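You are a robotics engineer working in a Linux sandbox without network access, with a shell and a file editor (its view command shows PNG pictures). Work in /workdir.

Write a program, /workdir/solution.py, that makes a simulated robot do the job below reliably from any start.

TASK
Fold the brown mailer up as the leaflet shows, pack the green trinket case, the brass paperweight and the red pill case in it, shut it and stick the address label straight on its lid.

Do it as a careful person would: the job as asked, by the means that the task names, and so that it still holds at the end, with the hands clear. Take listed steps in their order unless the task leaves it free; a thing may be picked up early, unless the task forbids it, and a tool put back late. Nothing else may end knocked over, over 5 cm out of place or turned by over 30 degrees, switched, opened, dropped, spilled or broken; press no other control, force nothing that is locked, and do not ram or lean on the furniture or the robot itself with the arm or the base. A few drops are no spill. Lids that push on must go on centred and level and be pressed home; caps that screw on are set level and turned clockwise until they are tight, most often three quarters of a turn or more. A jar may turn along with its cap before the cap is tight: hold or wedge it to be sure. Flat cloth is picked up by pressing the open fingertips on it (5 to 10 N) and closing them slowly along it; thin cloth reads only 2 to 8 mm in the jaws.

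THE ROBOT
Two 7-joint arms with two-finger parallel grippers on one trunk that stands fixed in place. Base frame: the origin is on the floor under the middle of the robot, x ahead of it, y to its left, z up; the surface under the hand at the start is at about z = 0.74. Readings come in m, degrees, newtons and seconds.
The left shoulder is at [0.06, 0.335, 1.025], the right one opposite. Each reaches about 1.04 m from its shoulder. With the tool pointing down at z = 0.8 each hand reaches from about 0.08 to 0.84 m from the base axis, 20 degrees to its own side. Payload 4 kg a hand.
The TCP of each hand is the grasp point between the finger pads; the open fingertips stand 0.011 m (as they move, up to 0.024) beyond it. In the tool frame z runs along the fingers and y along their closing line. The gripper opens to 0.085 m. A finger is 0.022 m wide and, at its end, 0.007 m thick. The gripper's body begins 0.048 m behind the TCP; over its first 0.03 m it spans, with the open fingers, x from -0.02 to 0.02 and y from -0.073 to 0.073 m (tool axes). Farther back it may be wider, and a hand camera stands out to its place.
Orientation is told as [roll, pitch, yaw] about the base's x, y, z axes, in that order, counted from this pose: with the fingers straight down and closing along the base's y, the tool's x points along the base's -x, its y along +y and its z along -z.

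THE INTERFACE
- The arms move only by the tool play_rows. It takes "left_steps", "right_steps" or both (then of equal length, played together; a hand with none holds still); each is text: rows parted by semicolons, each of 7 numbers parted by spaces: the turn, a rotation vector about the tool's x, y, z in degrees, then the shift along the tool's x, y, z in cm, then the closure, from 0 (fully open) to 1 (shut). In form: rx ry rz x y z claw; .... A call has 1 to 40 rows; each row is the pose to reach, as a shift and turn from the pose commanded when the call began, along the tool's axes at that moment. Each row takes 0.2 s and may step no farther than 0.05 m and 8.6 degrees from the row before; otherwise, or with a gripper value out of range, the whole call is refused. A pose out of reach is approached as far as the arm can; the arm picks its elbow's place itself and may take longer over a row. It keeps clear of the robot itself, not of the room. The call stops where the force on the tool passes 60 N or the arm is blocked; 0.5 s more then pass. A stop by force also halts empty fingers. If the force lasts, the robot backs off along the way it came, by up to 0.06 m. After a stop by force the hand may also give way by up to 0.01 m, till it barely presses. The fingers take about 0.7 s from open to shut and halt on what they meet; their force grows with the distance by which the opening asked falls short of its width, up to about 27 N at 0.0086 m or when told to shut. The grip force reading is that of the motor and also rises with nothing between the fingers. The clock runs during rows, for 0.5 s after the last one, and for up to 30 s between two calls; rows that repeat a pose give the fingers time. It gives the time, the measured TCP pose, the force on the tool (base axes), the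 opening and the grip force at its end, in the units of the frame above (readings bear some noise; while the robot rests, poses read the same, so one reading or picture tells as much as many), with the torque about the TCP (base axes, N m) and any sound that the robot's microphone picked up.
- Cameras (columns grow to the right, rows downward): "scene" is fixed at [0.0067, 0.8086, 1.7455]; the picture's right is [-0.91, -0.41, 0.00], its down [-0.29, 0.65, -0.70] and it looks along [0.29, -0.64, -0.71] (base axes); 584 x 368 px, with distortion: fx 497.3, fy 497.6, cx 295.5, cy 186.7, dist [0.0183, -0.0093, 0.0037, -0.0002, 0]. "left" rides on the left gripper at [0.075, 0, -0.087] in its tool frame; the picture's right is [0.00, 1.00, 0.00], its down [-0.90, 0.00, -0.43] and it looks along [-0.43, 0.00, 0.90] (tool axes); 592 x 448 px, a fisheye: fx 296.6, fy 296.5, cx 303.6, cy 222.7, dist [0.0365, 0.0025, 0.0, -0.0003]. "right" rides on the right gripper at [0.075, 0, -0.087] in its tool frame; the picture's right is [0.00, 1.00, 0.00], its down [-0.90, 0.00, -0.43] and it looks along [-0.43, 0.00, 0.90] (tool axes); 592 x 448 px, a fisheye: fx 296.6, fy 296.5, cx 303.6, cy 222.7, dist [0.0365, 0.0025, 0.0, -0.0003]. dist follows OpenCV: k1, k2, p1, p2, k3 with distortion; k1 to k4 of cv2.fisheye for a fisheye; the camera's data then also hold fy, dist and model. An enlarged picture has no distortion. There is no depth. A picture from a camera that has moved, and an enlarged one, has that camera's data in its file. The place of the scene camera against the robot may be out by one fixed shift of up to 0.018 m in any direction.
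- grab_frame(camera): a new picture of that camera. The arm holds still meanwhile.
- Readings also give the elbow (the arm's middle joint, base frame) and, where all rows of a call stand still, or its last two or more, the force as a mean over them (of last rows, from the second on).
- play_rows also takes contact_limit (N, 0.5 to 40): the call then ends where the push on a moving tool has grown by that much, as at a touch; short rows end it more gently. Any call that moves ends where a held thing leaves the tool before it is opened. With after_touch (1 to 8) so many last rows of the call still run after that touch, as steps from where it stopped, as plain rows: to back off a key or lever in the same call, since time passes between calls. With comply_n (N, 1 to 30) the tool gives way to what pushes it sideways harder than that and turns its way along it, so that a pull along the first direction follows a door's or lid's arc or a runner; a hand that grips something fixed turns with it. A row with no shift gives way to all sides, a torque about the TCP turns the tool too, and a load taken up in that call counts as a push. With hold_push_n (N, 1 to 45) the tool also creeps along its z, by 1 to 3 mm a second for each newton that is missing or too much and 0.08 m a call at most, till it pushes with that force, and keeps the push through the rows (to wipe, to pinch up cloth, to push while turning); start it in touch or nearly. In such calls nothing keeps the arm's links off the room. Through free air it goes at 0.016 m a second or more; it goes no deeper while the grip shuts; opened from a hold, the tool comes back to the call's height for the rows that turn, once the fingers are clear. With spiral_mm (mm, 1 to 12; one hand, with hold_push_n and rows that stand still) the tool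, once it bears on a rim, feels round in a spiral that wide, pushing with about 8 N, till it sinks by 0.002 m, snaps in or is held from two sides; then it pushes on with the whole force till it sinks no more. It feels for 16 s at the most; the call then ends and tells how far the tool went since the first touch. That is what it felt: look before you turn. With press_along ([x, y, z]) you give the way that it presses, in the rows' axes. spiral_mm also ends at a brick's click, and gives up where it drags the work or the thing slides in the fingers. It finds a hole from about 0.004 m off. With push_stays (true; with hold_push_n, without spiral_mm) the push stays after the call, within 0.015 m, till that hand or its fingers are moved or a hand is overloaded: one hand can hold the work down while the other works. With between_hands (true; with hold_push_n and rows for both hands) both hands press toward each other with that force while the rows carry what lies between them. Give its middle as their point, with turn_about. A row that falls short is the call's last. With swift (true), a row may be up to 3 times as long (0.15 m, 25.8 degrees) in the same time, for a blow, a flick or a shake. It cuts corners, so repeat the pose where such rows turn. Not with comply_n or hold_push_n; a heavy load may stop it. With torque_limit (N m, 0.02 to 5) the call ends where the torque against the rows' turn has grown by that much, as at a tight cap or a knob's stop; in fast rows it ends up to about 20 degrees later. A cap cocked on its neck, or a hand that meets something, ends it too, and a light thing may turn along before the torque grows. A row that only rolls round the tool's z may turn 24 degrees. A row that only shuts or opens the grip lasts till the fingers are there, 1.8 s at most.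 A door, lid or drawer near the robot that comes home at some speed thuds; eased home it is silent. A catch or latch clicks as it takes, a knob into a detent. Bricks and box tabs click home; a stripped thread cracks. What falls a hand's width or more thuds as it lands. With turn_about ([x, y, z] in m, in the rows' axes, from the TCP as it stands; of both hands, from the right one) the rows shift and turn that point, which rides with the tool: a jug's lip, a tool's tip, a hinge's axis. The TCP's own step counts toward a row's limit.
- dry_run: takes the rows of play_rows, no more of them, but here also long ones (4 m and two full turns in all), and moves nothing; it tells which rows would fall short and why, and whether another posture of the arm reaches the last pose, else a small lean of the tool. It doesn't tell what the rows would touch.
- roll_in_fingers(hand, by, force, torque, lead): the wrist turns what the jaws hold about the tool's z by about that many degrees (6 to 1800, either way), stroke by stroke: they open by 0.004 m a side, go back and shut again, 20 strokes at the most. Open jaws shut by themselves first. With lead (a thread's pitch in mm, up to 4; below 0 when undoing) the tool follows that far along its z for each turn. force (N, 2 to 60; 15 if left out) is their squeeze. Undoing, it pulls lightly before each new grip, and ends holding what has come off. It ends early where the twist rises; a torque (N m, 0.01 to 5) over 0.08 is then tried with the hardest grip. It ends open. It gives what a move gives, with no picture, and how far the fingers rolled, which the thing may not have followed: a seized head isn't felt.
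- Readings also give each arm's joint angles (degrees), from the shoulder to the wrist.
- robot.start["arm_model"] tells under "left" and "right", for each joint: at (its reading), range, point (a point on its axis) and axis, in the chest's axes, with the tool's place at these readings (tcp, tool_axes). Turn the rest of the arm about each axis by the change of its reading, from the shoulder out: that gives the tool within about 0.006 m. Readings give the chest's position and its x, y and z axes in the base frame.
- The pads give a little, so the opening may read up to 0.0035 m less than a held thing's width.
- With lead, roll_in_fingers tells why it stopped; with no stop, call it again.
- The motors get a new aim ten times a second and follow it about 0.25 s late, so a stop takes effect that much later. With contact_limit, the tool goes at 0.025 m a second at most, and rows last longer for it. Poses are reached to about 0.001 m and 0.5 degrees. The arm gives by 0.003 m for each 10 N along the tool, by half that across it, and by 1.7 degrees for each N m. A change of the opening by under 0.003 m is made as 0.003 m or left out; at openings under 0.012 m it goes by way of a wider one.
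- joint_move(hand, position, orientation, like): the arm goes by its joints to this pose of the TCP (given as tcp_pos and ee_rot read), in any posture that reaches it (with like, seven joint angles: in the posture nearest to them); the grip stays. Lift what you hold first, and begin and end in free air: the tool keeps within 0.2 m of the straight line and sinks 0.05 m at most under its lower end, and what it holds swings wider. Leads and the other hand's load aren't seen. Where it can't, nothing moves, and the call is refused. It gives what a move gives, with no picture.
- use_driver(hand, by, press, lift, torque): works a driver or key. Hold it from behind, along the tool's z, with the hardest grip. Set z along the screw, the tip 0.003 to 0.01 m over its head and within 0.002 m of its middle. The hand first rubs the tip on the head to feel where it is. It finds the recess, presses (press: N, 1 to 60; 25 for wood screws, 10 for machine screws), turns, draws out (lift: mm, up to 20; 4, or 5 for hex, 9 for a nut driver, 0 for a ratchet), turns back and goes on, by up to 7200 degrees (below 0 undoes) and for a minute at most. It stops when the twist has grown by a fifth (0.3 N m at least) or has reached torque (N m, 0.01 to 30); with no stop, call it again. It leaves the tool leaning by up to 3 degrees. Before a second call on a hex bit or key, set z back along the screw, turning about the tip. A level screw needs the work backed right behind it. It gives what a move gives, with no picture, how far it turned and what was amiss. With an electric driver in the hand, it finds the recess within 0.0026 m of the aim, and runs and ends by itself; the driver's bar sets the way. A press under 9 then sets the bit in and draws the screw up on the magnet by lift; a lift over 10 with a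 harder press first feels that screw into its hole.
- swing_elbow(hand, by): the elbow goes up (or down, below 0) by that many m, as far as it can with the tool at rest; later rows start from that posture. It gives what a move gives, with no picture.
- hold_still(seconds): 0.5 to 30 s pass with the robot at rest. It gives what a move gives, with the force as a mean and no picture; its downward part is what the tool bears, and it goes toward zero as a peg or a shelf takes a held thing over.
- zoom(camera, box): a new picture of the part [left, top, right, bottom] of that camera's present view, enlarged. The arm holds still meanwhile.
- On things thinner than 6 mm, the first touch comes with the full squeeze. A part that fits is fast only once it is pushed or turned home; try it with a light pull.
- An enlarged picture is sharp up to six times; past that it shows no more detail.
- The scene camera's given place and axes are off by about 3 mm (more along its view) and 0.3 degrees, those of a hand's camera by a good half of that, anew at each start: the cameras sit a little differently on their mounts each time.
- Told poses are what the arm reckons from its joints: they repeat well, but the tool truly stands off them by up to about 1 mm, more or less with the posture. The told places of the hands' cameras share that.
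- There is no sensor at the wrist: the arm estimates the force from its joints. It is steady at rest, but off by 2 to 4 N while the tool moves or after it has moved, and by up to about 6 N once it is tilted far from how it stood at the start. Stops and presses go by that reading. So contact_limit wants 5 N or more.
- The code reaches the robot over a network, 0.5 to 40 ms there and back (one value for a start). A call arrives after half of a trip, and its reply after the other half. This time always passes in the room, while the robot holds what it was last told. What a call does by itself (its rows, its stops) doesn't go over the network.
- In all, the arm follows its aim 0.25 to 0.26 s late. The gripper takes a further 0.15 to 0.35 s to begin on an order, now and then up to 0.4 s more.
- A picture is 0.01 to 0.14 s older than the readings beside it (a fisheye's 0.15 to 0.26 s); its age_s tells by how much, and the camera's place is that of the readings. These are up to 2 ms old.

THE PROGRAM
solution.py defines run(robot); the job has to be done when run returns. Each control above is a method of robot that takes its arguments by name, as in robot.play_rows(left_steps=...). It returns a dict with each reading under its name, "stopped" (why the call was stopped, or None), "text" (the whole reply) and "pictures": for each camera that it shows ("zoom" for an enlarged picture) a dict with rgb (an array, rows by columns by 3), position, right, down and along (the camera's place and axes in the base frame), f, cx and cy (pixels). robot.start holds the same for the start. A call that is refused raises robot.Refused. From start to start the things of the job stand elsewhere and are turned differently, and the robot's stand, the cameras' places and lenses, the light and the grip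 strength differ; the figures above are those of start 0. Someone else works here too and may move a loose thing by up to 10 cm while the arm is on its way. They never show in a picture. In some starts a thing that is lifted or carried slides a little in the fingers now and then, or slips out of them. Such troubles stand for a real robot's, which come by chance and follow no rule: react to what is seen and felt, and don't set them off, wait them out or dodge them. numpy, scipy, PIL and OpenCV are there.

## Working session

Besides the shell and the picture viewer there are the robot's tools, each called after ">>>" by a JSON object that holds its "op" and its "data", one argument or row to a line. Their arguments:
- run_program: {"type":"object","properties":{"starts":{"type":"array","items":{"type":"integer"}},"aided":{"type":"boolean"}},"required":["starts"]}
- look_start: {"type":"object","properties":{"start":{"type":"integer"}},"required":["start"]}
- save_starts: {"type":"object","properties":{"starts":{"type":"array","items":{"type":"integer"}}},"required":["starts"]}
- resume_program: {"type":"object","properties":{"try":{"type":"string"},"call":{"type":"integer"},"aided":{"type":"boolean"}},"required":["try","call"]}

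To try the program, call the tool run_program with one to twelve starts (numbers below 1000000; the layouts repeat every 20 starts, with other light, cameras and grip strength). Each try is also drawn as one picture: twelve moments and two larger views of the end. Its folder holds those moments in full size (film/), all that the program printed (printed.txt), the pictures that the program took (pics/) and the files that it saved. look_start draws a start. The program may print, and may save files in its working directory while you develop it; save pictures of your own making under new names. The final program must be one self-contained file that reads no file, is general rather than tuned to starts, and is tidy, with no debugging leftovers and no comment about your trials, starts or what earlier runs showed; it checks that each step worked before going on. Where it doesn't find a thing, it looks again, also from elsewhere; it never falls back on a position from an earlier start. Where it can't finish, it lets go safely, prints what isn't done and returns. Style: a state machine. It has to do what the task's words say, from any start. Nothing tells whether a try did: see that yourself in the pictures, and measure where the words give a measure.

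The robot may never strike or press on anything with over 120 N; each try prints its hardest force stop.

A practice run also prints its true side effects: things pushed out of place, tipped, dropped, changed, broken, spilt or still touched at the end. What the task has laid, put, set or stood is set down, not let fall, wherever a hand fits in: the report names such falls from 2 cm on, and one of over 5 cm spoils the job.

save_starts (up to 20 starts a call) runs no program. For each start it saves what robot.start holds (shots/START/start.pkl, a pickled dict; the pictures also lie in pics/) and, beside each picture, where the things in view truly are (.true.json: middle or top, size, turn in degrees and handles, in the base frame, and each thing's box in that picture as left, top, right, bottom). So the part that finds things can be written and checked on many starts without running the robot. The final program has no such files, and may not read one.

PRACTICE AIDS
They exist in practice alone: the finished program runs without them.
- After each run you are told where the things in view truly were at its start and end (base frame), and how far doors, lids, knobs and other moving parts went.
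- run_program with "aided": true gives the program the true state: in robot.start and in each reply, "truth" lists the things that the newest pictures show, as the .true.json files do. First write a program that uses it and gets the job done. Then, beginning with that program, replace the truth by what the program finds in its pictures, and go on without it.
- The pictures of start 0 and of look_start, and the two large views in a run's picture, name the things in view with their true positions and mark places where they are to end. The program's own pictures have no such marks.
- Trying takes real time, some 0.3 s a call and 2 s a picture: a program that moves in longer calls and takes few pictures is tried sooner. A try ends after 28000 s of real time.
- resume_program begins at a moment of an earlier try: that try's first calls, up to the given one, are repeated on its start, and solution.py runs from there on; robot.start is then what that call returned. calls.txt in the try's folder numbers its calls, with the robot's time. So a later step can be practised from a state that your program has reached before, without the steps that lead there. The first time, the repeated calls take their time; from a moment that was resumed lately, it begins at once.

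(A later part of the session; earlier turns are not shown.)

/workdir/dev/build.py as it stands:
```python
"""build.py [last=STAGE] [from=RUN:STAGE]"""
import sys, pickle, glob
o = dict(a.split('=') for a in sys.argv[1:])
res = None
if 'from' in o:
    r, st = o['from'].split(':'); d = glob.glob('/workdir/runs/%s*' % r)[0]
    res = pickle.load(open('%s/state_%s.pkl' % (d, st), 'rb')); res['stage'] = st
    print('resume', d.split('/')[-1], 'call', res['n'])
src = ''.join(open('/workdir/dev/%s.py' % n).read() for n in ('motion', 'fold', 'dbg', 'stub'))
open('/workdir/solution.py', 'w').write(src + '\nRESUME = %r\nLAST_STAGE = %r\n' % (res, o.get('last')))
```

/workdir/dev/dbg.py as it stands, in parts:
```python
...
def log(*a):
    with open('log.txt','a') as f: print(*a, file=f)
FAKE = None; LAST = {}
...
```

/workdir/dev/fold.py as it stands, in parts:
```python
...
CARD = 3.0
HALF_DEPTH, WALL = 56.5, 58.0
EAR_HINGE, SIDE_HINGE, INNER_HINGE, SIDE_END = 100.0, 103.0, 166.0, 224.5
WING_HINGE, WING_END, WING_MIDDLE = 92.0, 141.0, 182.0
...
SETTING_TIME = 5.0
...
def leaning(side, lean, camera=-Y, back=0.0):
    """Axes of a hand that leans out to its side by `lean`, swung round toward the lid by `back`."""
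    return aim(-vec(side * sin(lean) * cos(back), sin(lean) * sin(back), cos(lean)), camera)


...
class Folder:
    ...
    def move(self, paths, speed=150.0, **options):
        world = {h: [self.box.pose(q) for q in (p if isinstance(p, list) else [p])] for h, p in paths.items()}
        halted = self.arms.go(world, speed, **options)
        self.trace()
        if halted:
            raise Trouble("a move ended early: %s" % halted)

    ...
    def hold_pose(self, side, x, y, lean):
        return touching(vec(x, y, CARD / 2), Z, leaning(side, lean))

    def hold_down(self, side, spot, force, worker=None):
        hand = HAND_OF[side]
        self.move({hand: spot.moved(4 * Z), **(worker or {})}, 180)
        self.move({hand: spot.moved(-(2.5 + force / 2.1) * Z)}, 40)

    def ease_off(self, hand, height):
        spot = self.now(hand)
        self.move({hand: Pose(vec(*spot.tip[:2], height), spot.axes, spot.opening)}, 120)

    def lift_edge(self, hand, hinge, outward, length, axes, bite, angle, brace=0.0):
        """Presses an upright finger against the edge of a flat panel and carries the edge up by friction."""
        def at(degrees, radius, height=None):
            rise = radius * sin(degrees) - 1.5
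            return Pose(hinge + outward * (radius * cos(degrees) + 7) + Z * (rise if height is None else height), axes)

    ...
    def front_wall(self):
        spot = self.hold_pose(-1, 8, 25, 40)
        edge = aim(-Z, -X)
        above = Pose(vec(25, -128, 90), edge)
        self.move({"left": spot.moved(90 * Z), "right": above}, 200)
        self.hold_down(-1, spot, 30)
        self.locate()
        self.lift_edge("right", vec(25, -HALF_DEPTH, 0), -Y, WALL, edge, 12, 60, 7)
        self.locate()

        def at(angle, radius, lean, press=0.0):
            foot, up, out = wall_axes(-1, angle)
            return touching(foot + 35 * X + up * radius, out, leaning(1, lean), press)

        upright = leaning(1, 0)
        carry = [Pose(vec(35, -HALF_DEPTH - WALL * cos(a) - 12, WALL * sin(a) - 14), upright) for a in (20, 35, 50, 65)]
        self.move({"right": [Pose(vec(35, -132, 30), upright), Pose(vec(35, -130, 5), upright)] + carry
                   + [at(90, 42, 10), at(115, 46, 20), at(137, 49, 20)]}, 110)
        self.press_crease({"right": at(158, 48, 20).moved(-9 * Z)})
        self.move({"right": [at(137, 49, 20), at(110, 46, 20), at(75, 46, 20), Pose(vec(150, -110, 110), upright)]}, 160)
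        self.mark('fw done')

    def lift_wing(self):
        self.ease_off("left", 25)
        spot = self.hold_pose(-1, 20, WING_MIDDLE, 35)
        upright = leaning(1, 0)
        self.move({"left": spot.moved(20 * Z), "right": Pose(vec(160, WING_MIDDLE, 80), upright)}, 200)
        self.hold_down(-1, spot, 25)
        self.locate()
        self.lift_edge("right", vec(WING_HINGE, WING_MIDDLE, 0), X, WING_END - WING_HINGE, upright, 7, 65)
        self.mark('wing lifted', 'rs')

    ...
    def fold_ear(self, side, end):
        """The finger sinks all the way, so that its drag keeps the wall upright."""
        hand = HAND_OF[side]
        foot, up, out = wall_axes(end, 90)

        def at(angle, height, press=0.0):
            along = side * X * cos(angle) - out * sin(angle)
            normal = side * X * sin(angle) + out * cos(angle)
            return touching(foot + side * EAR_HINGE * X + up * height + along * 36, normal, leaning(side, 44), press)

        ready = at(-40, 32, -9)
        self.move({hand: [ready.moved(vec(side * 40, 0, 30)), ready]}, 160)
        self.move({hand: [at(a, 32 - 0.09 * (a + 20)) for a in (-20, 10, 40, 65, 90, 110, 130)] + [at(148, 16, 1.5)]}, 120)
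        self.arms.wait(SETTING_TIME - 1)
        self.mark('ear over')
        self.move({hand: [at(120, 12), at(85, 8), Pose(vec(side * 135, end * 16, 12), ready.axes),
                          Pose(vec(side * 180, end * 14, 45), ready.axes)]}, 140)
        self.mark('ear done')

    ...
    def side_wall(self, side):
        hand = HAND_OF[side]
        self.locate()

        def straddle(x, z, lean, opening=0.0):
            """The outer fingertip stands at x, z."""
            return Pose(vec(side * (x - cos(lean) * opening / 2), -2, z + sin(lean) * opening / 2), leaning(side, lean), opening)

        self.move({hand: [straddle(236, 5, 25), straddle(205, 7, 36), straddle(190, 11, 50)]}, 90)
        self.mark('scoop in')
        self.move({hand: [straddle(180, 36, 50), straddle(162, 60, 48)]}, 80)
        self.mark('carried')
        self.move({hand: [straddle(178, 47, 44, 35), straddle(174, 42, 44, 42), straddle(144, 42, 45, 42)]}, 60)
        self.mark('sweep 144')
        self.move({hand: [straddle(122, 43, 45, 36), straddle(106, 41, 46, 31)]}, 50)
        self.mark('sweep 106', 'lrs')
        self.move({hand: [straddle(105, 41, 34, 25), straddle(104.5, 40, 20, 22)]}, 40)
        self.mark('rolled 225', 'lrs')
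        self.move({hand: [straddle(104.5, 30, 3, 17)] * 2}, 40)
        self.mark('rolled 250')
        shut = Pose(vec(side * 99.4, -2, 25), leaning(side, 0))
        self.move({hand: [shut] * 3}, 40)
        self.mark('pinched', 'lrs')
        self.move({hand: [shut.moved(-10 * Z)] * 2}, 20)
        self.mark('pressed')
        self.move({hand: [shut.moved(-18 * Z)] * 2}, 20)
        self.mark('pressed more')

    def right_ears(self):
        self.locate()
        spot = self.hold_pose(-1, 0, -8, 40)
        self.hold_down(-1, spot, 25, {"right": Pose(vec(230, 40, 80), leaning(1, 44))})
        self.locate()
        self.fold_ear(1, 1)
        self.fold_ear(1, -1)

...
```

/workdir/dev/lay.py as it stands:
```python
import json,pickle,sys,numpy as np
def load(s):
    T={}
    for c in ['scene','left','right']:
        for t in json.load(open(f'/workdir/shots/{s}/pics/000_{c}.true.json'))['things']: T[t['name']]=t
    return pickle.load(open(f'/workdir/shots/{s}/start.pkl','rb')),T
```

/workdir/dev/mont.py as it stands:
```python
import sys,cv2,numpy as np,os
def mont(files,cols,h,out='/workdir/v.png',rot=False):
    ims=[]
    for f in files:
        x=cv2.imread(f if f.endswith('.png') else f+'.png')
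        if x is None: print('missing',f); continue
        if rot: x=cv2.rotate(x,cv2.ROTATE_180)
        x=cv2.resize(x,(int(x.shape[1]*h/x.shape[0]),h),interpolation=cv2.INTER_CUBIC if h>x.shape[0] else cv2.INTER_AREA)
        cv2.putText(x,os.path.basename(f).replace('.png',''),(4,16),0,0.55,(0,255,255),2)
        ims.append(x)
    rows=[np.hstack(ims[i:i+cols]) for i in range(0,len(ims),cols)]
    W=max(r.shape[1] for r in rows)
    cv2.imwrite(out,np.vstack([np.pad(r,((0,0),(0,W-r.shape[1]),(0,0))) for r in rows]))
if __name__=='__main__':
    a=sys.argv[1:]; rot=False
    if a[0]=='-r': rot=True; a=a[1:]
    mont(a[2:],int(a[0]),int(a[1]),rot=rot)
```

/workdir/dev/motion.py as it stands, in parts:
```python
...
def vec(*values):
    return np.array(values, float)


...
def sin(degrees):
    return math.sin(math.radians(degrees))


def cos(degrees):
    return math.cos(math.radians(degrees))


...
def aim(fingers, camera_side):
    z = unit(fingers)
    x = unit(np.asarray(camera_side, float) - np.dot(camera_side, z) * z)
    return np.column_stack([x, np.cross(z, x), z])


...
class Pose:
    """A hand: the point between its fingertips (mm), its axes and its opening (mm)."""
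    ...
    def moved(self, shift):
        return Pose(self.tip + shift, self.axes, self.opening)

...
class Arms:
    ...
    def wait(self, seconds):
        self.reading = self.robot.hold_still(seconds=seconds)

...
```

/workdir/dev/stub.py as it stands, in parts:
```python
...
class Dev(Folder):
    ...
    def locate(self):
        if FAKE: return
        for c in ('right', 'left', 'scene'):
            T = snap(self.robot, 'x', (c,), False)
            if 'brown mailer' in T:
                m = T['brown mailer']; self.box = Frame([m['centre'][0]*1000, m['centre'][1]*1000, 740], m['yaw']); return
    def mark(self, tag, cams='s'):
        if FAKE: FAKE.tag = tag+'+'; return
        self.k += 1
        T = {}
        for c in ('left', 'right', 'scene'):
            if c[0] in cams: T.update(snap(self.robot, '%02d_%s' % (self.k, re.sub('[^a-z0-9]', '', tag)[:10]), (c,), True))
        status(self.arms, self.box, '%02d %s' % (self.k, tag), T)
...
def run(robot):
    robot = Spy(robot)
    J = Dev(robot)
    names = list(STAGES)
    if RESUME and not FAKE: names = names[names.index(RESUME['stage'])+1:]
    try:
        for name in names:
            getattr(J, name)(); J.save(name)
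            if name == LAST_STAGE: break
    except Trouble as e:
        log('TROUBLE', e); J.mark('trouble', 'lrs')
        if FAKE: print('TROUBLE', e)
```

View /workdir/v.png

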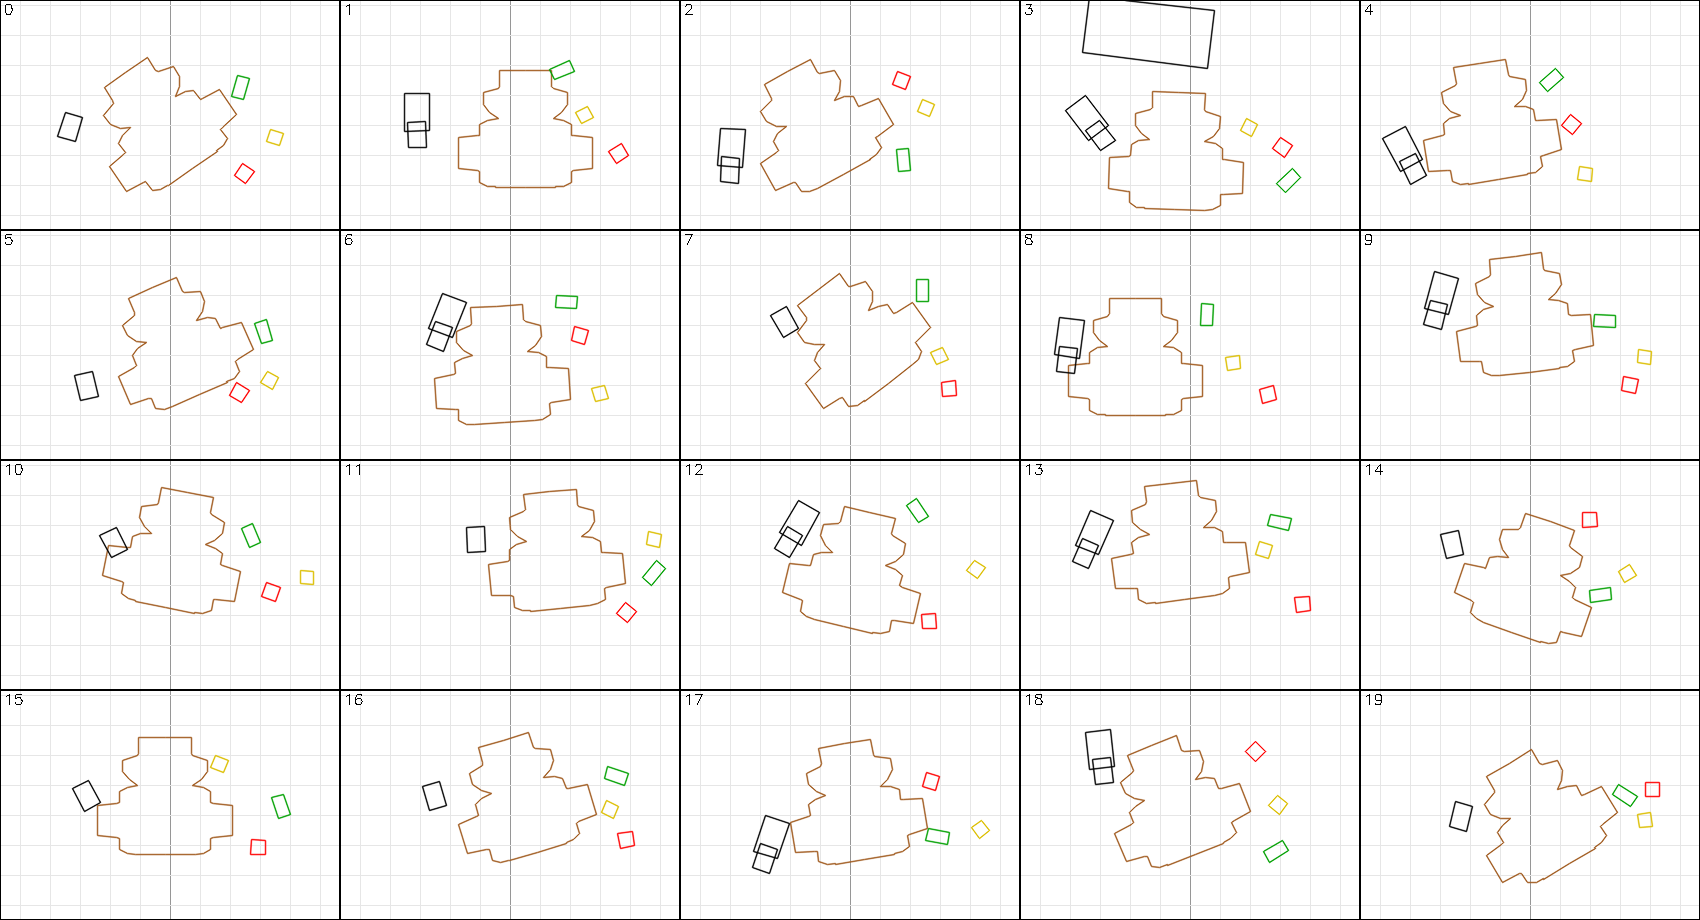

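```bash
cd /workdir
python3 - <<'E'
import re
s=open('dev/fold.py').read()
s=s.replace('''        spot = self.hold_pose(-1, 8, 25, 40)
        edge = aim(-Z, -X)
        above = Pose(vec(25, -128, 90), edge)
        self.move({"left": spot.moved(90 * Z), "right": above}, 200)
        self.hold_down(-1, spot, 30)
        self.locate()
        self.lift_edge("right", vec(25, -HALF_DEPTH, 0), -Y, WALL, edge, 12, 60, 7)''','''        spot = Pose(vec(5, 44, CARD), leaning(-1, 8, Y))
        edge = aim(-Z, -X)
        above = Pose(vec(15, -128, 90), edge)
        self.move({"left": [Pose(vec(-90, 60, 150), aim(-Z, X)), spot.moved(90 * Z)],
                   "right": [Pose(vec(120, -100, 150), aim(-Z, -X - Y)), above]}, 200)
        self.hold_down(-1, spot, 30)
        self.locate()
        self.lift_edge("right", vec(15, -HALF_DEPTH, 0), -Y, WALL, edge, 12, 60, 4)''')
s=s.replace('''        self.ease_off("left", 25)
        spot = self.hold_pose(-1, 20, WING_MIDDLE, 35)
        upright = leaning(1, 0)
        self.move({"left": spot.moved(20 * Z), "right": Pose(vec(160, WING_MIDDLE, 80), upright)}, 200)
        self.hold_down(-1, spot, 25)''','''        self.ease_off("left", 25)
        spot = self.hold_pose(-1, -10, WING_MIDDLE - 15, 30)
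        upright = leaning(1, 0)
        self.move({"left": [Pose(vec(-10, 120, 30), leaning(-1, 10, X)), spot.moved(20 * Z)],
                   "right": Pose(vec(170, WING_MIDDLE, 80), upright)}, 200)
        self.hold_down(-1, spot, 20)''')
s=s.replace("self.hold_down(-1, spot, 25, {\"right\": Pose(vec(230, 40, 80)","self.hold_down(-1, spot, 20, {\"right\": Pose(vec(230, 40, 80)")
open('dev/fold.py','w').write(s)
s=open('dev/stub.py').read()
s=s.replace("    J = Dev(robot)\n","    J = Dev(robot)\n    if not FAKE: import os; log(os.getcwd(), robot.start['pictures']['left']['f'] if 'left' in robot.start['pictures'] else '')\n")
open('dev/stub.py','w').write(s)
E
python3 dev/build.py && python3 dev/fake.py -a 17
```

```text
17 t=119 [j:r7=23 hh=8 aa=22 tab:l=17] lifted 0.0+[j:r4=26 hh=2 aa=22 tab:l=11] set+[j:l4=16 hh=8 aa=32 tab:l=17] fw done+[j:r7=22 hh=33 aa=100 tab:l=13] lifted -0.0+[j:r7=24 hh=76 aa=134 tab:l=13] wing lifted+[j:l4=18 hh=90 aa=144 tab:l=9] bw grip+[j:r2=25 hh=221 aa=369 tab:l=9] bw 104+[j:l4=16 hh=89 aa=217 tab:l=17] bw 137+[j:r7=28 hh=84 aa=205 tab:l=31] bw done+[j:r7=11 hh=69 aa=184 tab:l=11] ear over+[j:r7=18 hh=83 aa=198 tab:l=11] ear done+[j:r7=20 hh=68 aa=183 tab:l=11] chain lifted+[j:r7=11 hh=181 aa=268 tab:l=11] scoop in+[j:r7=13 hh=161 aa=279 tab:l=11] carried+[j:r7=21 hh=114 aa=240 tab:l=11] sweep 144+[j:r7=27 hh=84 aa=208 tab:l=11] sweep 106+[j:r7=34 hh=73 aa=157 tab:l=11] rolled 225+[j:r4=42 hh=44 aa=115 tab:l=11] rolled 250+[j:r4=45 hh=43 aa=109 tab:l=11] pinched+[j:r4=45 hh=42 aa=106 tab:l=11] pressed+[j:r4=44 hh=41 aa=104 tab:l=11] pressed more+[j:r4=44 hh=38 aa=104 tab:l=11]
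```

```bash
cd /workdir && python3 - <<'E'
s=open('dev/fold.py').read()
s=s.replace("spot = Pose(vec(5, 44, CARD), leaning(-1, 8, Y))","spot = Pose(vec(8, 50, CARD), leaning(-1, 12, Y))")
open('dev/fold.py','w').write(s)
E
python3 dev/build.py && python3 dev/fake.py -a 17 | cut -c1-200
```

```text
17 t=119 [j:r7=23 hh=15 aa=42 tab:l=17] lifted 0.0+[j:r4=26 hh=8 aa=32 tab:l=11] set+[j:l4=16 hh=15 aa=43 tab:l=17] fw done+[j:r7=22 hh=34 aa=105 tab:l=13] lifted -0.0+[j:r7=24 hh=76 aa=134 tab:l=13] 
```

>>> {"op": "run_program", "data": {
  "starts": [17,37,57],
  "aided": true
}}

```text
start 17: the program ran to its end; ended at 143 s after 115 calls; force stops 0; side effects: order box is still touched; picture: runs/022_start17/film.png
truly, at the start (base frame, m): brown mailer middle [0.465, -0.03, 0.741], turned -80.0 degrees; green trinket case middle [0.428, -0.292, 0.748], turned 169.0 degrees; brown mailer inside top [0.469, -0.029, 0.743], turned -80.0 degrees; brass paperweight middle [0.452, -0.435, 0.748], turned 36.0 degrees; red pill case middle [0.613, -0.27, 0.749], turned -16.0 degrees; address label middle [0.355, 0.284, 0.815], turned -108.0 degrees; brown mailer left outer wall middle [0.442, 0.1, 0.741], turned to -0.0 degrees (shut 90.0, open 0.0); brown mailer left wall top middle [0.436, 0.132, 0.741], turned to 0.0 degrees (shut 90.0, open 0.0); brown mailer right inner wall middle [0.5, -0.224, 0.741], turned to 0.0 degrees (shut 90.0, open 0.0); brown mailer left back ear middle [0.526, 0.108, 0.741], turned to 0.0 degrees (shut 90.0, open 0.0); brown mailer left inner wall middle [0.43, 0.163, 0.741], turned to 0.0 degrees (shut 90.0, open 0.0); brown mailer left front ear middle [0.36, 0.078, 0.741], turned to -0.0 degrees (shut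 90.0, open 0.0); label dispenser middle [0.426, 0.261, 0.782], turned -108.0 degrees; brown mailer right wall top middle [0.494, -0.192, 0.741], turned to 0.0 degrees (shut 90.0, open 0.0); brown mailer back wall middle [0.55, -0.015, 0.741], turned to -0.0 degrees (shut 90.0, open 0.0); brown mailer front wall middle [0.381, -0.045, 0.741], turned to 0.0 degrees (shut 90.0, open 0.0)
truly, at the end (base frame, m): brown mailer middle [0.468, -0.034, 0.741], turned -73.0 degrees; green trinket case middle [0.428, -0.292, 0.748], turned 169.0 degrees; brown mailer inside top [0.471, -0.033, 0.743], turned -73.0 degrees; brass paperweight middle [0.452, -0.435, 0.748], turned 36.0 degrees; red pill case middle [0.613, -0.27, 0.749], turned -16.0 degrees; address label middle [0.355, 0.284, 0.815], turned -108.0 degrees; brown mailer front wall middle [0.41, -0.051, 0.77], turned to 83.0 degrees (shut 90.0, open 0.0); brown mailer right inner wall middle [0.501, -0.144, 0.806], turned to 72.2 degrees (shut 90.0, open 0.0); brown mailer back wall middle [0.525, -0.017, 0.77], turned to 83.8 degrees (shut 90.0, open 0.0); brown mailer right lid wing middle [0.565, -0.123, 0.855], turned to 1.8 degrees (shut 90.0, open 0.0); brown mailer right wall top middle [0.508, -0.168, 0.79], turned to 30.4 degrees (shut 90.0, open 0.0); brown mailer right back ear middle [0.53, -0.121, 0.772], turned to 85.2 degrees (shut 90.0, open 0.0); brown mailer right outer wall middle [0.503, -0.15, 0.764], turned to 51.3 degrees (shut 90.0, open 0.0); brown mailer lid middle [0.533, -0.014, 0.854], turned to 0.6 degrees (shut 90.0, open 0.0); brown mailer left outer wall middle [0.43, 0.093, 0.742], turned to 0.2 degrees (shut 90.0, open 0.0); brown mailer right front ear middle [0.429, -0.169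, 0.767], turned to -40.9 degrees (shut 90.0, open 0.0)
truly, parts that move: brown mailer left outer wall turns from 90 (shut) to 0 (open) degrees: -0 at the start, -0 to 1 on the way, 0.2 at the end; brown mailer left wall top turns from 90 (shut) to 0 (open) degrees: 0 at the start, -0.1 to 0 on the way, -0 at the end; brown mailer right inner wall turns from 90 (shut) to 0 (open) degrees: 0 at the start, 0 to 130.7 on the way, 72.2 at the end; brown mailer left back ear turns from 90 (shut) to 0 (open) degrees: 0 at the start, -35.6 to 0.7 on the way, -15.1 at the end; brown mailer left inner wall turns from 90 (shut) to 0 (open) degrees: 0 at the start, -0.1 to 0 on the way, -0.1 at the end; brown mailer left front ear turns from 90 (shut) to 0 (open) degrees: -0 at the start, -72.4 to -0 on the way, -39.7 at the end; brown mailer right wall top turns from 90 (shut) to 0 (open) degrees: 0 at the start, 0 to 59.6 on the way, 30.4 at the end; brown mailer back wall turns from 90 (shut) to 0 (open) degrees: -0 at the start, -0 to 150.2 on the way, 83.8 at the end

start 37: the program ran to its end; ended at 136 s after 115 calls; force stops 0; side effects: order box is still touched; picture: runs/022_start37/film.png
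truly, at the start (base frame, m): brown mailer middle [0.465, -0.03, 0.741], turned -80.0 degrees; green trinket case middle [0.428, -0.292, 0.748], turned 169.0 degrees; brown mailer inside top [0.469, -0.029, 0.743], turned -80.0 degrees; brass paperweight middle [0.452, -0.435, 0.748], turned 36.0 degrees; red pill case middle [0.613, -0.27, 0.749], turned -16.0 degrees; address label middle [0.355, 0.284, 0.815], turned -108.0 degrees; brown mailer left back ear middle [0.526, 0.108, 0.741], turned to 0.0 degrees (shut 90.0, open 0.0); brown mailer left lid wing middle [0.613, 0.111, 0.741], turned to 0.0 degrees (shut 90.0, open 0.0); brown mailer left outer wall middle [0.442, 0.1, 0.741], turned to -0.0 degrees (shut 90.0, open 0.0); brown mailer left wall top middle [0.436, 0.132, 0.741], turned to 0.0 degrees (shut 90.0, open 0.0); brown mailer left inner wall middle [0.43, 0.163, 0.741], turned to 0.0 degrees (shut 90.0, open 0.0); brown mailer back wall middle [0.55, -0.015, 0.741], turned to -0.0 degrees (shut 90.0, open 0.0); label dispenser middle [0.426, 0.261, 0.782], turned -108.0 degrees; brown mailer lid middle [0.632, 0.0, 0.741], turned to -0.0 degrees (shut 90.0, open 0.0); brown mailer left front ear middle [0.36, 0.078, 0.741], turned to -0.0 degrees (shut 90.0, open 0.0); brown mailer tuck flap middle [0.711, 0.014, 0.741], turned to -0.0 degrees (shut 90.0, open 0.0)
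truly, at the end (base frame, m): brown mailer middle [0.47, -0.033, 0.741], turned -77.0 degrees; green trinket case middle [0.428, -0.292, 0.748], turned 169.0 degrees; brown mailer inside top [0.474, -0.032, 0.743], turned -77.0 degrees; brass paperweight middle [0.452, -0.435, 0.748], turned 36.0 degrees; red pill case middle [0.613, -0.27, 0.749], turned -16.0 degrees; address label middle [0.355, 0.284, 0.815], turned -108.0 degrees; brown mailer front wall middle [0.412, -0.047, 0.77], turned to 82.9 degrees (shut 90.0, open 0.0); brown mailer right inner wall middle [0.497, -0.144, 0.806], turned to 72.4 degrees (shut 90.0, open 0.0); brown mailer back wall middle [0.527, -0.019, 0.771], turned to 85.4 degrees (shut 90.0, open 0.0); brown mailer right lid wing middle [0.56, -0.128, 0.855], turned to -0.0 degrees (shut 90.0, open 0.0); brown mailer right wall top middle [0.503, -0.169, 0.79], turned to 30.8 degrees (shut 90.0, open 0.0); brown mailer right back ear middle [0.527, -0.124, 0.771], turned to 86.2 degrees (shut 90.0, open 0.0); brown mailer right outer wall middle [0.498, -0.151, 0.764], turned to 51.4 degrees (shut 90.0, open 0.0); brown mailer lid middle [0.534, -0.018, 0.854], turned to 0.3 degrees (shut 90.0, open 0.0); brown mailer left outer wall middle [0.44, 0.096, 0.742], turned to 0.1 degrees (shut 90.0, open 0.0); brown mailer right front ear middle [0.423, -0.165, 0.767], turned to -42.2 degrees (shut 90.0, open 0.0)
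truly, parts that move: brown mailer left back ear turns from 90 (shut) to 0 (open) degrees: 0 at the start, -36.7 to 0.6 on the way, -15.6 at the end; brown mailer left lid wing turns from 90 (shut) to 0 (open) degrees: 0 at the start, 0 to 0.1 on the way, 0.1 at the end; brown mailer left outer wall turns from 90 (shut) to 0 (open) degrees: -0 at the start, -0 to 1 on the way, 0.1 at the end; brown mailer left wall top turns from 90 (shut) to 0 (open) degrees: 0 at the start, 0 to 0 on the way, -0 at the end; brown mailer left inner wall turns from 90 (shut) to 0 (open) degrees: 0 at the start, 0 to 0 on the way, -0 at the end; brown mailer back wall turns from 90 (shut) to 0 (open) degrees: -0 at the start, -0 to 150.5 on the way, 85.4 at the end; brown mailer lid turns from 90 (shut) to 0 (open) degrees: -0 at the start, -1 to 8.3 on the way, 0.3 at the end; brown mailer left front ear turns from 90 (shut) to 0 (open) degrees: -0 at the start, -73.6 to -0 on the way, -40.4 at the end

start 57: the program ran to its end; ended at 149 s after 115 calls; force stops 0; side effects: order box is still touched; picture: runs/022_start57/film.png
truly, at the start (base frame, m): brown mailer middle [0.465, -0.03, 0.741], turned -80.0 degrees; green trinket case middle [0.428, -0.292, 0.748], turned 169.0 degrees; brown mailer inside top [0.469, -0.029, 0.743], turned -80.0 degrees; brass paperweight middle [0.452, -0.435, 0.748], turned 36.0 degrees; red pill case middle [0.613, -0.27, 0.749], turned -16.0 degrees; address label middle [0.355, 0.284, 0.815], turned -108.0 degrees; brown mailer left front ear middle [0.36, 0.078, 0.741], turned to -0.0 degrees (shut 90.0, open 0.0); brown mailer front wall middle [0.381, -0.045, 0.741], turned to 0.0 degrees (shut 90.0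, open 0.0); brown mailer left outer wall middle [0.442, 0.1, 0.741], turned to -0.0 degrees (shut 90.0, open 0.0); brown mailer left wall top middle [0.436, 0.132, 0.741], turned to 0.0 degrees (shut 90.0, open 0.0); brown mailer right inner wall middle [0.5, -0.224, 0.741], turned to 0.0 degrees (shut 90.0, open 0.0); brown mailer left inner wall middle [0.43, 0.163, 0.741], turned to 0.0 degrees (shut 90.0, open 0.0); brown mailer left back ear middle [0.526, 0.108, 0.741], turned to 0.0 degrees (shut 90.0, open 0.0); brown mailer right wall top middle [0.494, -0.192, 0.741], turned to 0.0 degrees (shut 90.0, open 0.0); brown mailer back wall middle [0.55, -0.015, 0.741], turned to -0.0 degrees (shut 90.0, open 0.0); brown mailer right front ear middle [0.404, -0.168, 0.741], turned to -0.0 degrees (shut 90.0, open 0.0)
truly, at the end (base frame, m): brown mailer middle [0.467, -0.032, 0.741], turned -74.0 degrees; green trinket case middle [0.426, -0.293, 0.748], turned 170.0 degrees; brown mailer inside top [0.471, -0.031, 0.743], turned -74.0 degrees; brass paperweight middle [0.452, -0.435, 0.748], turned 36.0 degrees; red pill case middle [0.613, -0.27, 0.749], turned -16.0 degrees; address label middle [0.355, 0.284, 0.815], turned -108.0 degrees; brown mailer front wall middle [0.409, -0.048, 0.77], turned to 82.8 degrees (shut 90.0, open 0.0); brown mailer right inner wall middle [0.498, -0.142, 0.806], turned to 71.0 degrees (shut 90.0, open 0.0); brown mailer back wall middle [0.524, -0.015, 0.771], turned to 84.5 degrees (shut 90.0, open 0.0); brown mailer right lid wing middle [0.561, -0.122, 0.855], turned to 3.6 degrees (shut 90.0, open 0.0); brown mailer right wall top middle [0.505, -0.166, 0.79], turned to 31.7 degrees (shut 90.0, open 0.0); brown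 mailer right back ear middle [0.528, -0.12, 0.771], turned to 85.3 degrees (shut 90.0, open 0.0); brown mailer right outer wall middle [0.5, -0.149, 0.764], turned to 51.3 degrees (shut 90.0, open 0.0); brown mailer lid middle [0.531, -0.013, 0.854], turned to 0.3 degrees (shut 90.0, open 0.0); brown mailer right front ear middle [0.426, -0.167, 0.767], turned to -40.9 degrees (shut 90.0, open 0.0); brown mailer left outer wall middle [0.43, 0.096, 0.742], turned to 0.2 degrees (shut 90.0, open 0.0)
truly, parts that move: brown mailer left front ear turns from 90 (shut) to 0 (open) degrees: -0 at the start, -73.6 to -0 on the way, -40.4 at the end; brown mailer front wall turns from 90 (shut) to 0 (open) degrees: 0 at the start, 0 to 159.5 on the way, 82.8 at the end; brown mailer left outer wall turns from 90 (shut) to 0 (open) degrees: -0 at the start, -0 to 1 on the way, 0.2 at the end; brown mailer left wall top turns from 90 (shut) to 0 (open) degrees: 0 at the start, 0 to 0 on the way, -0 at the end; brown mailer right inner wall turns from 90 (shut) to 0 (open) degrees: 0 at the start, 0 to 131.3 on the way, 71 at the end; brown mailer left inner wall turns from 90 (shut) to 0 (open) degrees: 0 at the start, 0 to 0 on the way, -0 at the end; brown mailer left back ear turns from 90 (shut) to 0 (open) degrees: 0 at the start, -35 to 0.4 on the way, -14.8 at the end; brown mailer right wall top turns from 90 (shut) to 0 (open) degrees: 0 at the start, 0 to 60.4 on the way, 31.7 at the end
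```

```bash
cd /workdir && cat runs/022_start17/log.txt | sed 's/|.*y/y/' | cut -c1-190; head -1 runs/022_start37/log.txt; python3 dev/mont.py 3 380 runs/022_start17/04_fwdone_s runs/022_start17/12_bwdone_l runs/022_start17/15_earover_s runs/022_start17/25_pinched_l runs/022_start17/25_pinched_r runs/022_start17/28_letgo_r
```

```text
/workdir/runs/022_start17 296.6
#12 01 lifted 5.5 t=28 L[10,54,2] e[2,8,16] F[-3,3,23] R[16,-95,43] e[1,-6,0] F[4,-10,2] FW=47 y-79 t0
#17 02 press t=35 L[9,49,2] e[2,4,16] F[-5,-2,25] R[35,-19,29] e[0,-4,12] F[5,-13,24] FW=151 lfe=-36 rfe=-36 y-79 t0
#21 03 set t=42 FW=159 lfe=-72 rfe=-72 y-79 t0
#23 04 fw done t=44 R[150,-110,110] e[0,0,0] F[-1,-2,0] FW=93 rfe=-40 y-79 t0
#32 05 lifted 3.9 t=56 L[-10,167,3] e[0,1,9] F[-4,-4,15] R[122,182,42] e[4,0,3] F[5,1,4] rW=61 y-79 t0
#35 06 wing lifted t=57 L[-10,167,3] e[0,1,9] F[-5,-4,16] R[155,182,41] e[-1,0,1] F[0,0,-2] rW=27 y-79 t0
#43 07 bw grip t=68 L[-83,-18,6] e[0,0,11] F[-5,-5,28] R[114,182,20] e[0,-1,0] F[1,2,-1] w3.1 FW=93 lfe=-40 rW=40 y-79 t0
#45 08 bw 104 t=72 R[123,30,127] e[2,0,2] F[4,5,0] w2.9 FW=93 BW=97 lfe=-40 rW=-7 y-80 t0
#50 09 bw 137 t=78 L[-10,26,44] e[0,0,0] F[1,0,2] R[119,-30,97] e[0,-1,2] F[2,1,3] w3.1 FW=93 BW=133 LID=4 rfe=-40 rW=-20 y-77 t0
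#52 10 press t=80 L[-8,19,32] e[2,9,16] F[-2,5,25] R[118,-46,80] e[1,0,4] F[2,2,5] w3.6 BW=143 LID=8 lbe=-8 rbe=-8 rW=-25 y-77 t0
#56 11 set t=86 FW=93 BW=150 rfe=-40 lbe=-36 rbe=-36 rW=-27 y-77 t0
#62 12 bw done t=94 L[-164,-18,95] e[1,0,0] F[-1,0,2] R[166,60,128] e[0,0,0] F[1,1,-2] w20.0 lfe=-40 lbe=-15 rbe=-15 rW=2 y-74 t0
#70 13 ear over t=107 L[0,-8,5] e[1,0,9] F[-7,-3,20] R[76,26,17] e[0,-1,0] F[4,1,-2] FW=92 BW=86 rfe=-40 rbe=148 rW=2 y-75 t0
#72 14 ear done t=108 R[181,13,46] e[1,-1,1] F[0,0,-2] FW=92 BW=84 lfe=-40 rbe=85 rW=2 y-75 t0
#76 15 ear over t=117 R[75,-28,18] e[0,0,0] F[1,2,0] FW=84 BW=83 lfe=-40 rfe=-41 rbe=85 y-74 t0
#78 16 ear done t=118 R[180,-14,45] e[0,0,0] F[0,0,0] FW=84 BW=83 lfe=-40 rfe=-41 rbe=85 y-74 t0
#84 17 lifted 1.3 t=124 L[2,-8,5] e[0,2,9] F[-6,-2,19] R[186,-1,54] e[1,-1,1] F[2,-1,3] FW=84 BW=83 rfe=-41 rbe=85 rT=21 rI=58 rW=2 y-74 t0
#86 18 chain lifted t=125 L[2,-8,5] e[0,2,9] F[-6,-2,19] R[239,0,53] e[0,0,0] F[1,-1,-1] FW=84 BW=83 lfe=-40 lbe=-15 rbe=85 rT=7 rI=26 y-74 t0
#89 19 scoop in t=128 R[190,-2,12] e[0,0,1] F[2,1,-3] FW=84 BW=83 lfe=-40 rfe=-41 rbe=85 rO=5 rT=9 rI=30 y-74 t0
#91 20 carried t=129 R[162,-2,60] e[0,0,0] F[1,1,-1] FW=84 BW=83 rfe=-41 rbe=85 rO=36 rT=13 rI=37 rW=2 y-74 t0
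#93 21 sweep 144 t=131 R[128,-2,58] e[-1,0,1] F[3,2,1] w42.9 FW=84 BW=83 rfe=-41 rbe=85 rO=65 rT=21 rI=56 rW=2 y-74 t0
#97 22 sweep 106 t=132 R[96,-3,54] e[0,-1,2] F[2,1,3] w31.2 FW=83 BW=83 rfe=-53 rbe=89 rO=87 rT=22 rI=73 rW=2 y-74 t0
#101 23 rolled 225 t=134 R[96,-2,45] e[2,0,1] F[4,-1,3] w22.1 FW=83 BW=83 rfe=-54 rbe=89 rO=88 rT=21 rI=116 rW=2 y-74 t0
#103 24 rolled 250 t=136 R[96,-2,33] e[0,0,3] F[5,0,7] w18.5 FW=82 BW=83 rfe=-55 rbe=90 rO=90 rT=27 rI=131 rW=2 y-74 t0
#107 25 pinched t=138 R[101,-1,26] e[1,1,1] F[3,3,4] w10.9 FW=82 BW=84 rfe=-57 rbe=90 rO=90 rT=53 rI=124 rW=2 y-73 t0
#109 26 pressed t=139 R[102,-1,25] e[2,1,10] F[5,-3,21] w9.1 FW=83 BW=84 rfe=-57 rbe=90 rO=90 rT=58 rI=121 rW=2 y-73 t0
#111 27 pressed more t=140 R[102,0,19] e[2,2,12] F[6,0,25] w9.1 FW=83 BW=84 rfe=-57 rbe=90 rO=90 rT=60 rI=120 rW=2 y-73 t0
#115 28 let go t=143 R[98,-2,98] e[-1,0,1] F[-1,1,0] w25.2 FW=83 BW=84 rfe=-41 rbe=85 rO=51 rT=30 rI=72 rW=2 y-73 t0
/workdir/runs/022_start37 296.6
```

View /workdir/v.png

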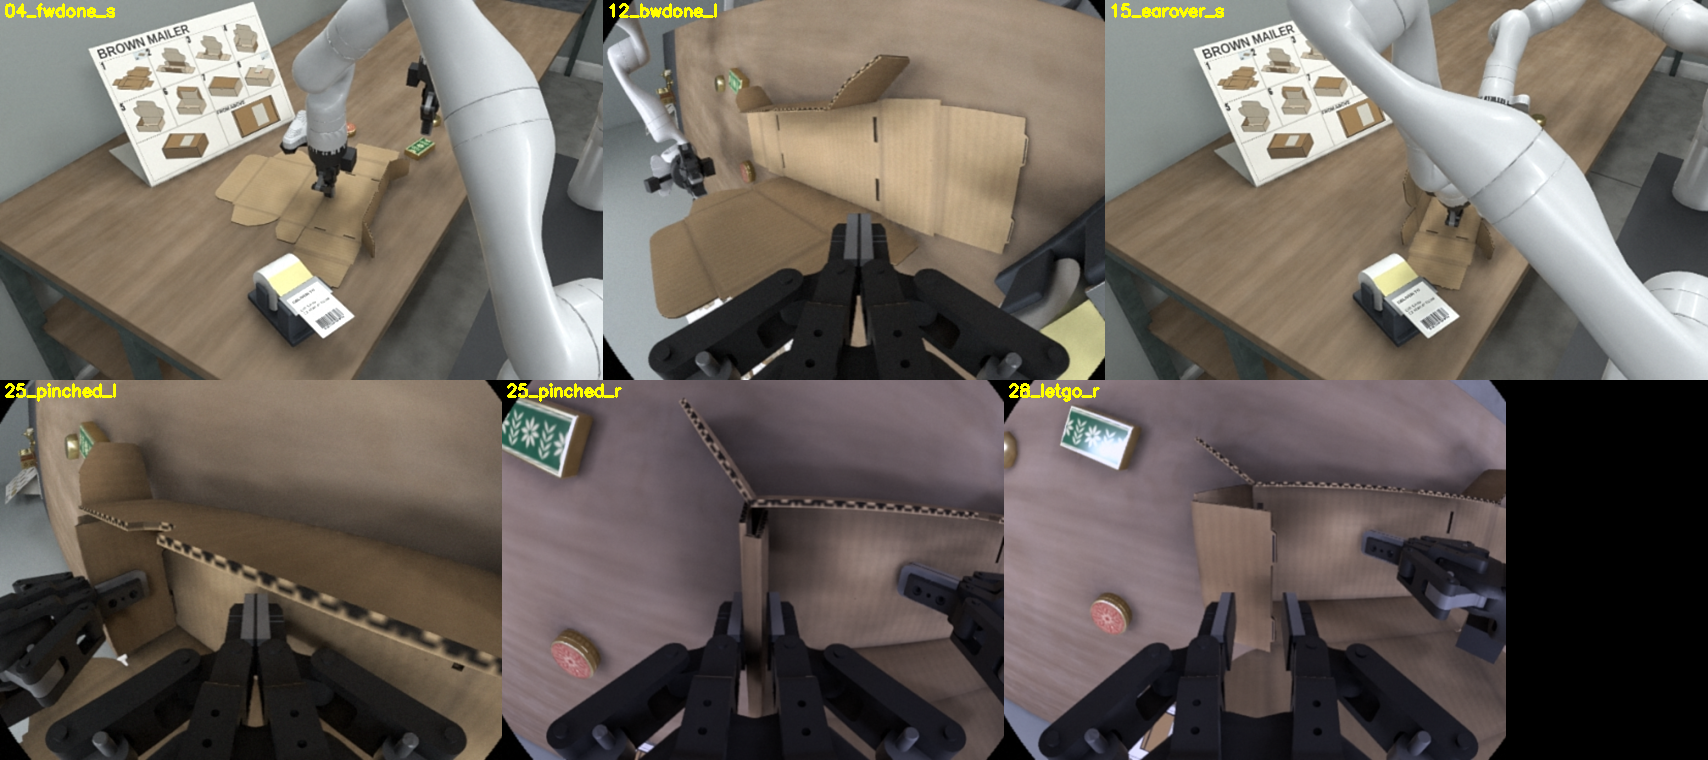

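```bash
cd /workdir
python3 - <<'E'
s=open('dev/fold.py').read()
a=s.index("        ready = at(-40, 32, -9)"); b=s.index("        self.arms.wait(SETTING_TIME - 1)")
s=s[:a]+'''        ready = Pose(vec(side * 124, end * 118, 30), leaning(side, 44))
        self.move({hand: [ready.moved(vec(side * 50, 0, 25)), ready]}, 160)
        self.move({hand: [at(a, 28 - 0.08 * a) for a in (-10, 10, 40, 65, 90, 110, 130)] + [at(150, 14, 1.5)]}, 120)
'''+s[b:]
a=s.index("        self.move({hand: [straddle(122, 43, 45, 36)"); b=s.index("    def right_ears")
s=s[:a]+'''
        def rolling(x, z, lean):
            """The inner fingertip stands at x, z and the outer one on the outer wall."""
            opening = (SIDE_HINGE + CARD / 2 - x) / cos(lean)
            return straddle(SIDE_HINGE + CARD / 2, z - opening * sin(lean), lean, opening)

        self.move({hand: [straddle(122, 47, 45, 32), rolling(90.5, 65, 46)]}, 50)
        self.mark('P1', 'lr')
        self.move({hand: [rolling(89.2, 57, 42)]}, 20)
        self.mark('P2', 'lr')
        self.move({hand: [rolling(89.9, 47, 25)]}, 20)
        self.mark('P3', 'lr')
        self.move({hand: [rolling(90.7, 36, 8)]}, 20)
        self.mark('P4', 'lr')
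        self.move({hand: [rolling(92, 22, 0)]}, 20)
        self.mark('P5', 'lr')
        shut = Pose(vec(side * 99.4, -2, 22), leaning(side, 0))
        self.move({hand: [shut] * 3}, 40)
        self.mark('pinched', 'lr')
        self.move({hand: [shut.moved(-18 * Z)] * 2}, 20)
        self.mark('pressed', 'lr')

'''+s[b:]
open('dev/fold.py','w').write(s)
E
sed -i 's/from=RUN/from=RUN/; s#glob.glob(.\/workdir\/runs\/%s\*. % r)\[0\]#sorted(glob.glob("/workdir/runs/%s*" % r))[0]#' dev/build.py; python3 dev/build.py && python3 dev/fake.py 17; python3 dev/build.py from=022_start17:back_wall
```

```text
17 t=121 lifted 0.0+[hh=8]
resume 022_start17 call 62
```

>>> {"op": "resume_program", "data": {
  "try": "022_start17",
  "call": 62,
  "aided": true
}}

```text
start 17: the program ran to its end; ended at 148 s after 57 calls; force stops 0; side effects: order box is still touched; picture: runs/023_start17/film.png
truly, at the start (base frame, m): brown mailer middle [0.465, -0.03, 0.741], turned -80.0 degrees; green trinket case middle [0.428, -0.292, 0.748], turned 169.0 degrees; brown mailer inside top [0.469, -0.029, 0.743], turned -80.0 degrees; brass paperweight middle [0.452, -0.435, 0.748], turned 36.0 degrees; red pill case middle [0.613, -0.27, 0.749], turned -16.0 degrees; address label middle [0.355, 0.284, 0.815], turned -108.0 degrees; brown mailer left outer wall middle [0.442, 0.1, 0.741], turned to -0.0 degrees (shut 90.0, open 0.0); brown mailer left wall top middle [0.436, 0.132, 0.741], turned to 0.0 degrees (shut 90.0, open 0.0); brown mailer right inner wall middle [0.5, -0.224, 0.741], turned to 0.0 degrees (shut 90.0, open 0.0); brown mailer left back ear middle [0.526, 0.108, 0.741], turned to 0.0 degrees (shut 90.0, open 0.0); brown mailer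 left inner wall middle [0.43, 0.163, 0.741], turned to 0.0 degrees (shut 90.0, open 0.0); brown mailer left front ear middle [0.36, 0.078, 0.741], turned to -0.0 degrees (shut 90.0, open 0.0); label dispenser middle [0.426, 0.261, 0.782], turned -108.0 degrees; brown mailer right wall top middle [0.494, -0.192, 0.741], turned to 0.0 degrees (shut 90.0, open 0.0); brown mailer back wall middle [0.55, -0.015, 0.741], turned to -0.0 degrees (shut 90.0, open 0.0); brown mailer front wall middle [0.381, -0.045, 0.741], turned to 0.0 degrees (shut 90.0, open 0.0)
truly, at the end (base frame, m): brown mailer middle [0.468, -0.041, 0.741], turned -73.0 degrees; green trinket case middle [0.428, -0.292, 0.748], turned 169.0 degrees; brown mailer inside top [0.472, -0.04, 0.743], turned -73.0 degrees; brass paperweight middle [0.452, -0.435, 0.748], turned 36.0 degrees; red pill case middle [0.613, -0.27, 0.749], turned -16.0 degrees; address label middle [0.355, 0.284, 0.815], turned -108.0 degrees; brown mailer front wall middle [0.413, -0.057, 0.77], turned to 88.6 degrees (shut 90.0, open 0.0); brown mailer right inner wall middle [0.501, -0.15, 0.804], turned to 77.2 degrees (shut 90.0, open 0.0); brown mailer back wall middle [0.525, -0.024, 0.771], turned to 84.9 degrees (shut 90.0, open 0.0); brown mailer right lid wing middle [0.563, -0.131, 0.855], turned to 1.8 degrees (shut 90.0, open 0.0); brown mailer right wall top middle [0.508, -0.175, 0.79], turned to 29.5 degrees (shut 90.0, open 0.0); brown mailer right front ear middle [0.466, -0.148, 0.77], turned to 85.6 degrees (shut 90.0, open 0.0); brown mailer right back ear middle [0.53, -0.128, 0.771], turned to 87.0 degrees (shut 90.0, open 0.0); brown mailer right outer wall middle [0.503, -0.158, 0.764], turned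 to 51.6 degrees (shut 90.0, open 0.0); brown mailer left outer wall middle [0.431, 0.086, 0.742], turned to 0.8 degrees (shut 90.0, open 0.0); brown mailer lid middle [0.531, -0.022, 0.854], turned to 0.5 degrees (shut 90.0, open 0.0)
truly, parts that move: brown mailer left outer wall turns from 90 (shut) to 0 (open) degrees: -0 at the start, -0 to 1 on the way, 0.8 at the end; brown mailer left wall top turns from 90 (shut) to 0 (open) degrees: 0 at the start, -0.1 to 0 on the way, -0 at the end; brown mailer right inner wall turns from 90 (shut) to 0 (open) degrees: 0 at the start, 0 to 137.1 on the way, 77.2 at the end; brown mailer left back ear turns from 90 (shut) to 0 (open) degrees: 0 at the start, -35.6 to 0.7 on the way, -15.1 at the end; brown mailer left inner wall turns from 90 (shut) to 0 (open) degrees: 0 at the start, -0.1 to 0 on the way, -0.1 at the end; brown mailer left front ear turns from 90 (shut) to 0 (open) degrees: -0 at the start, -72.4 to -0 on the way, -39.6 at the end; brown mailer right wall top turns from 90 (shut) to 0 (open) degrees: 0 at the start, 0 to 59.7 on the way, 29.5 at the end; brown mailer back wall turns from 90 (shut) to 0 (open) degrees: -0 at the start, -0 to 150.2 on the way, 84.9 at the end
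```

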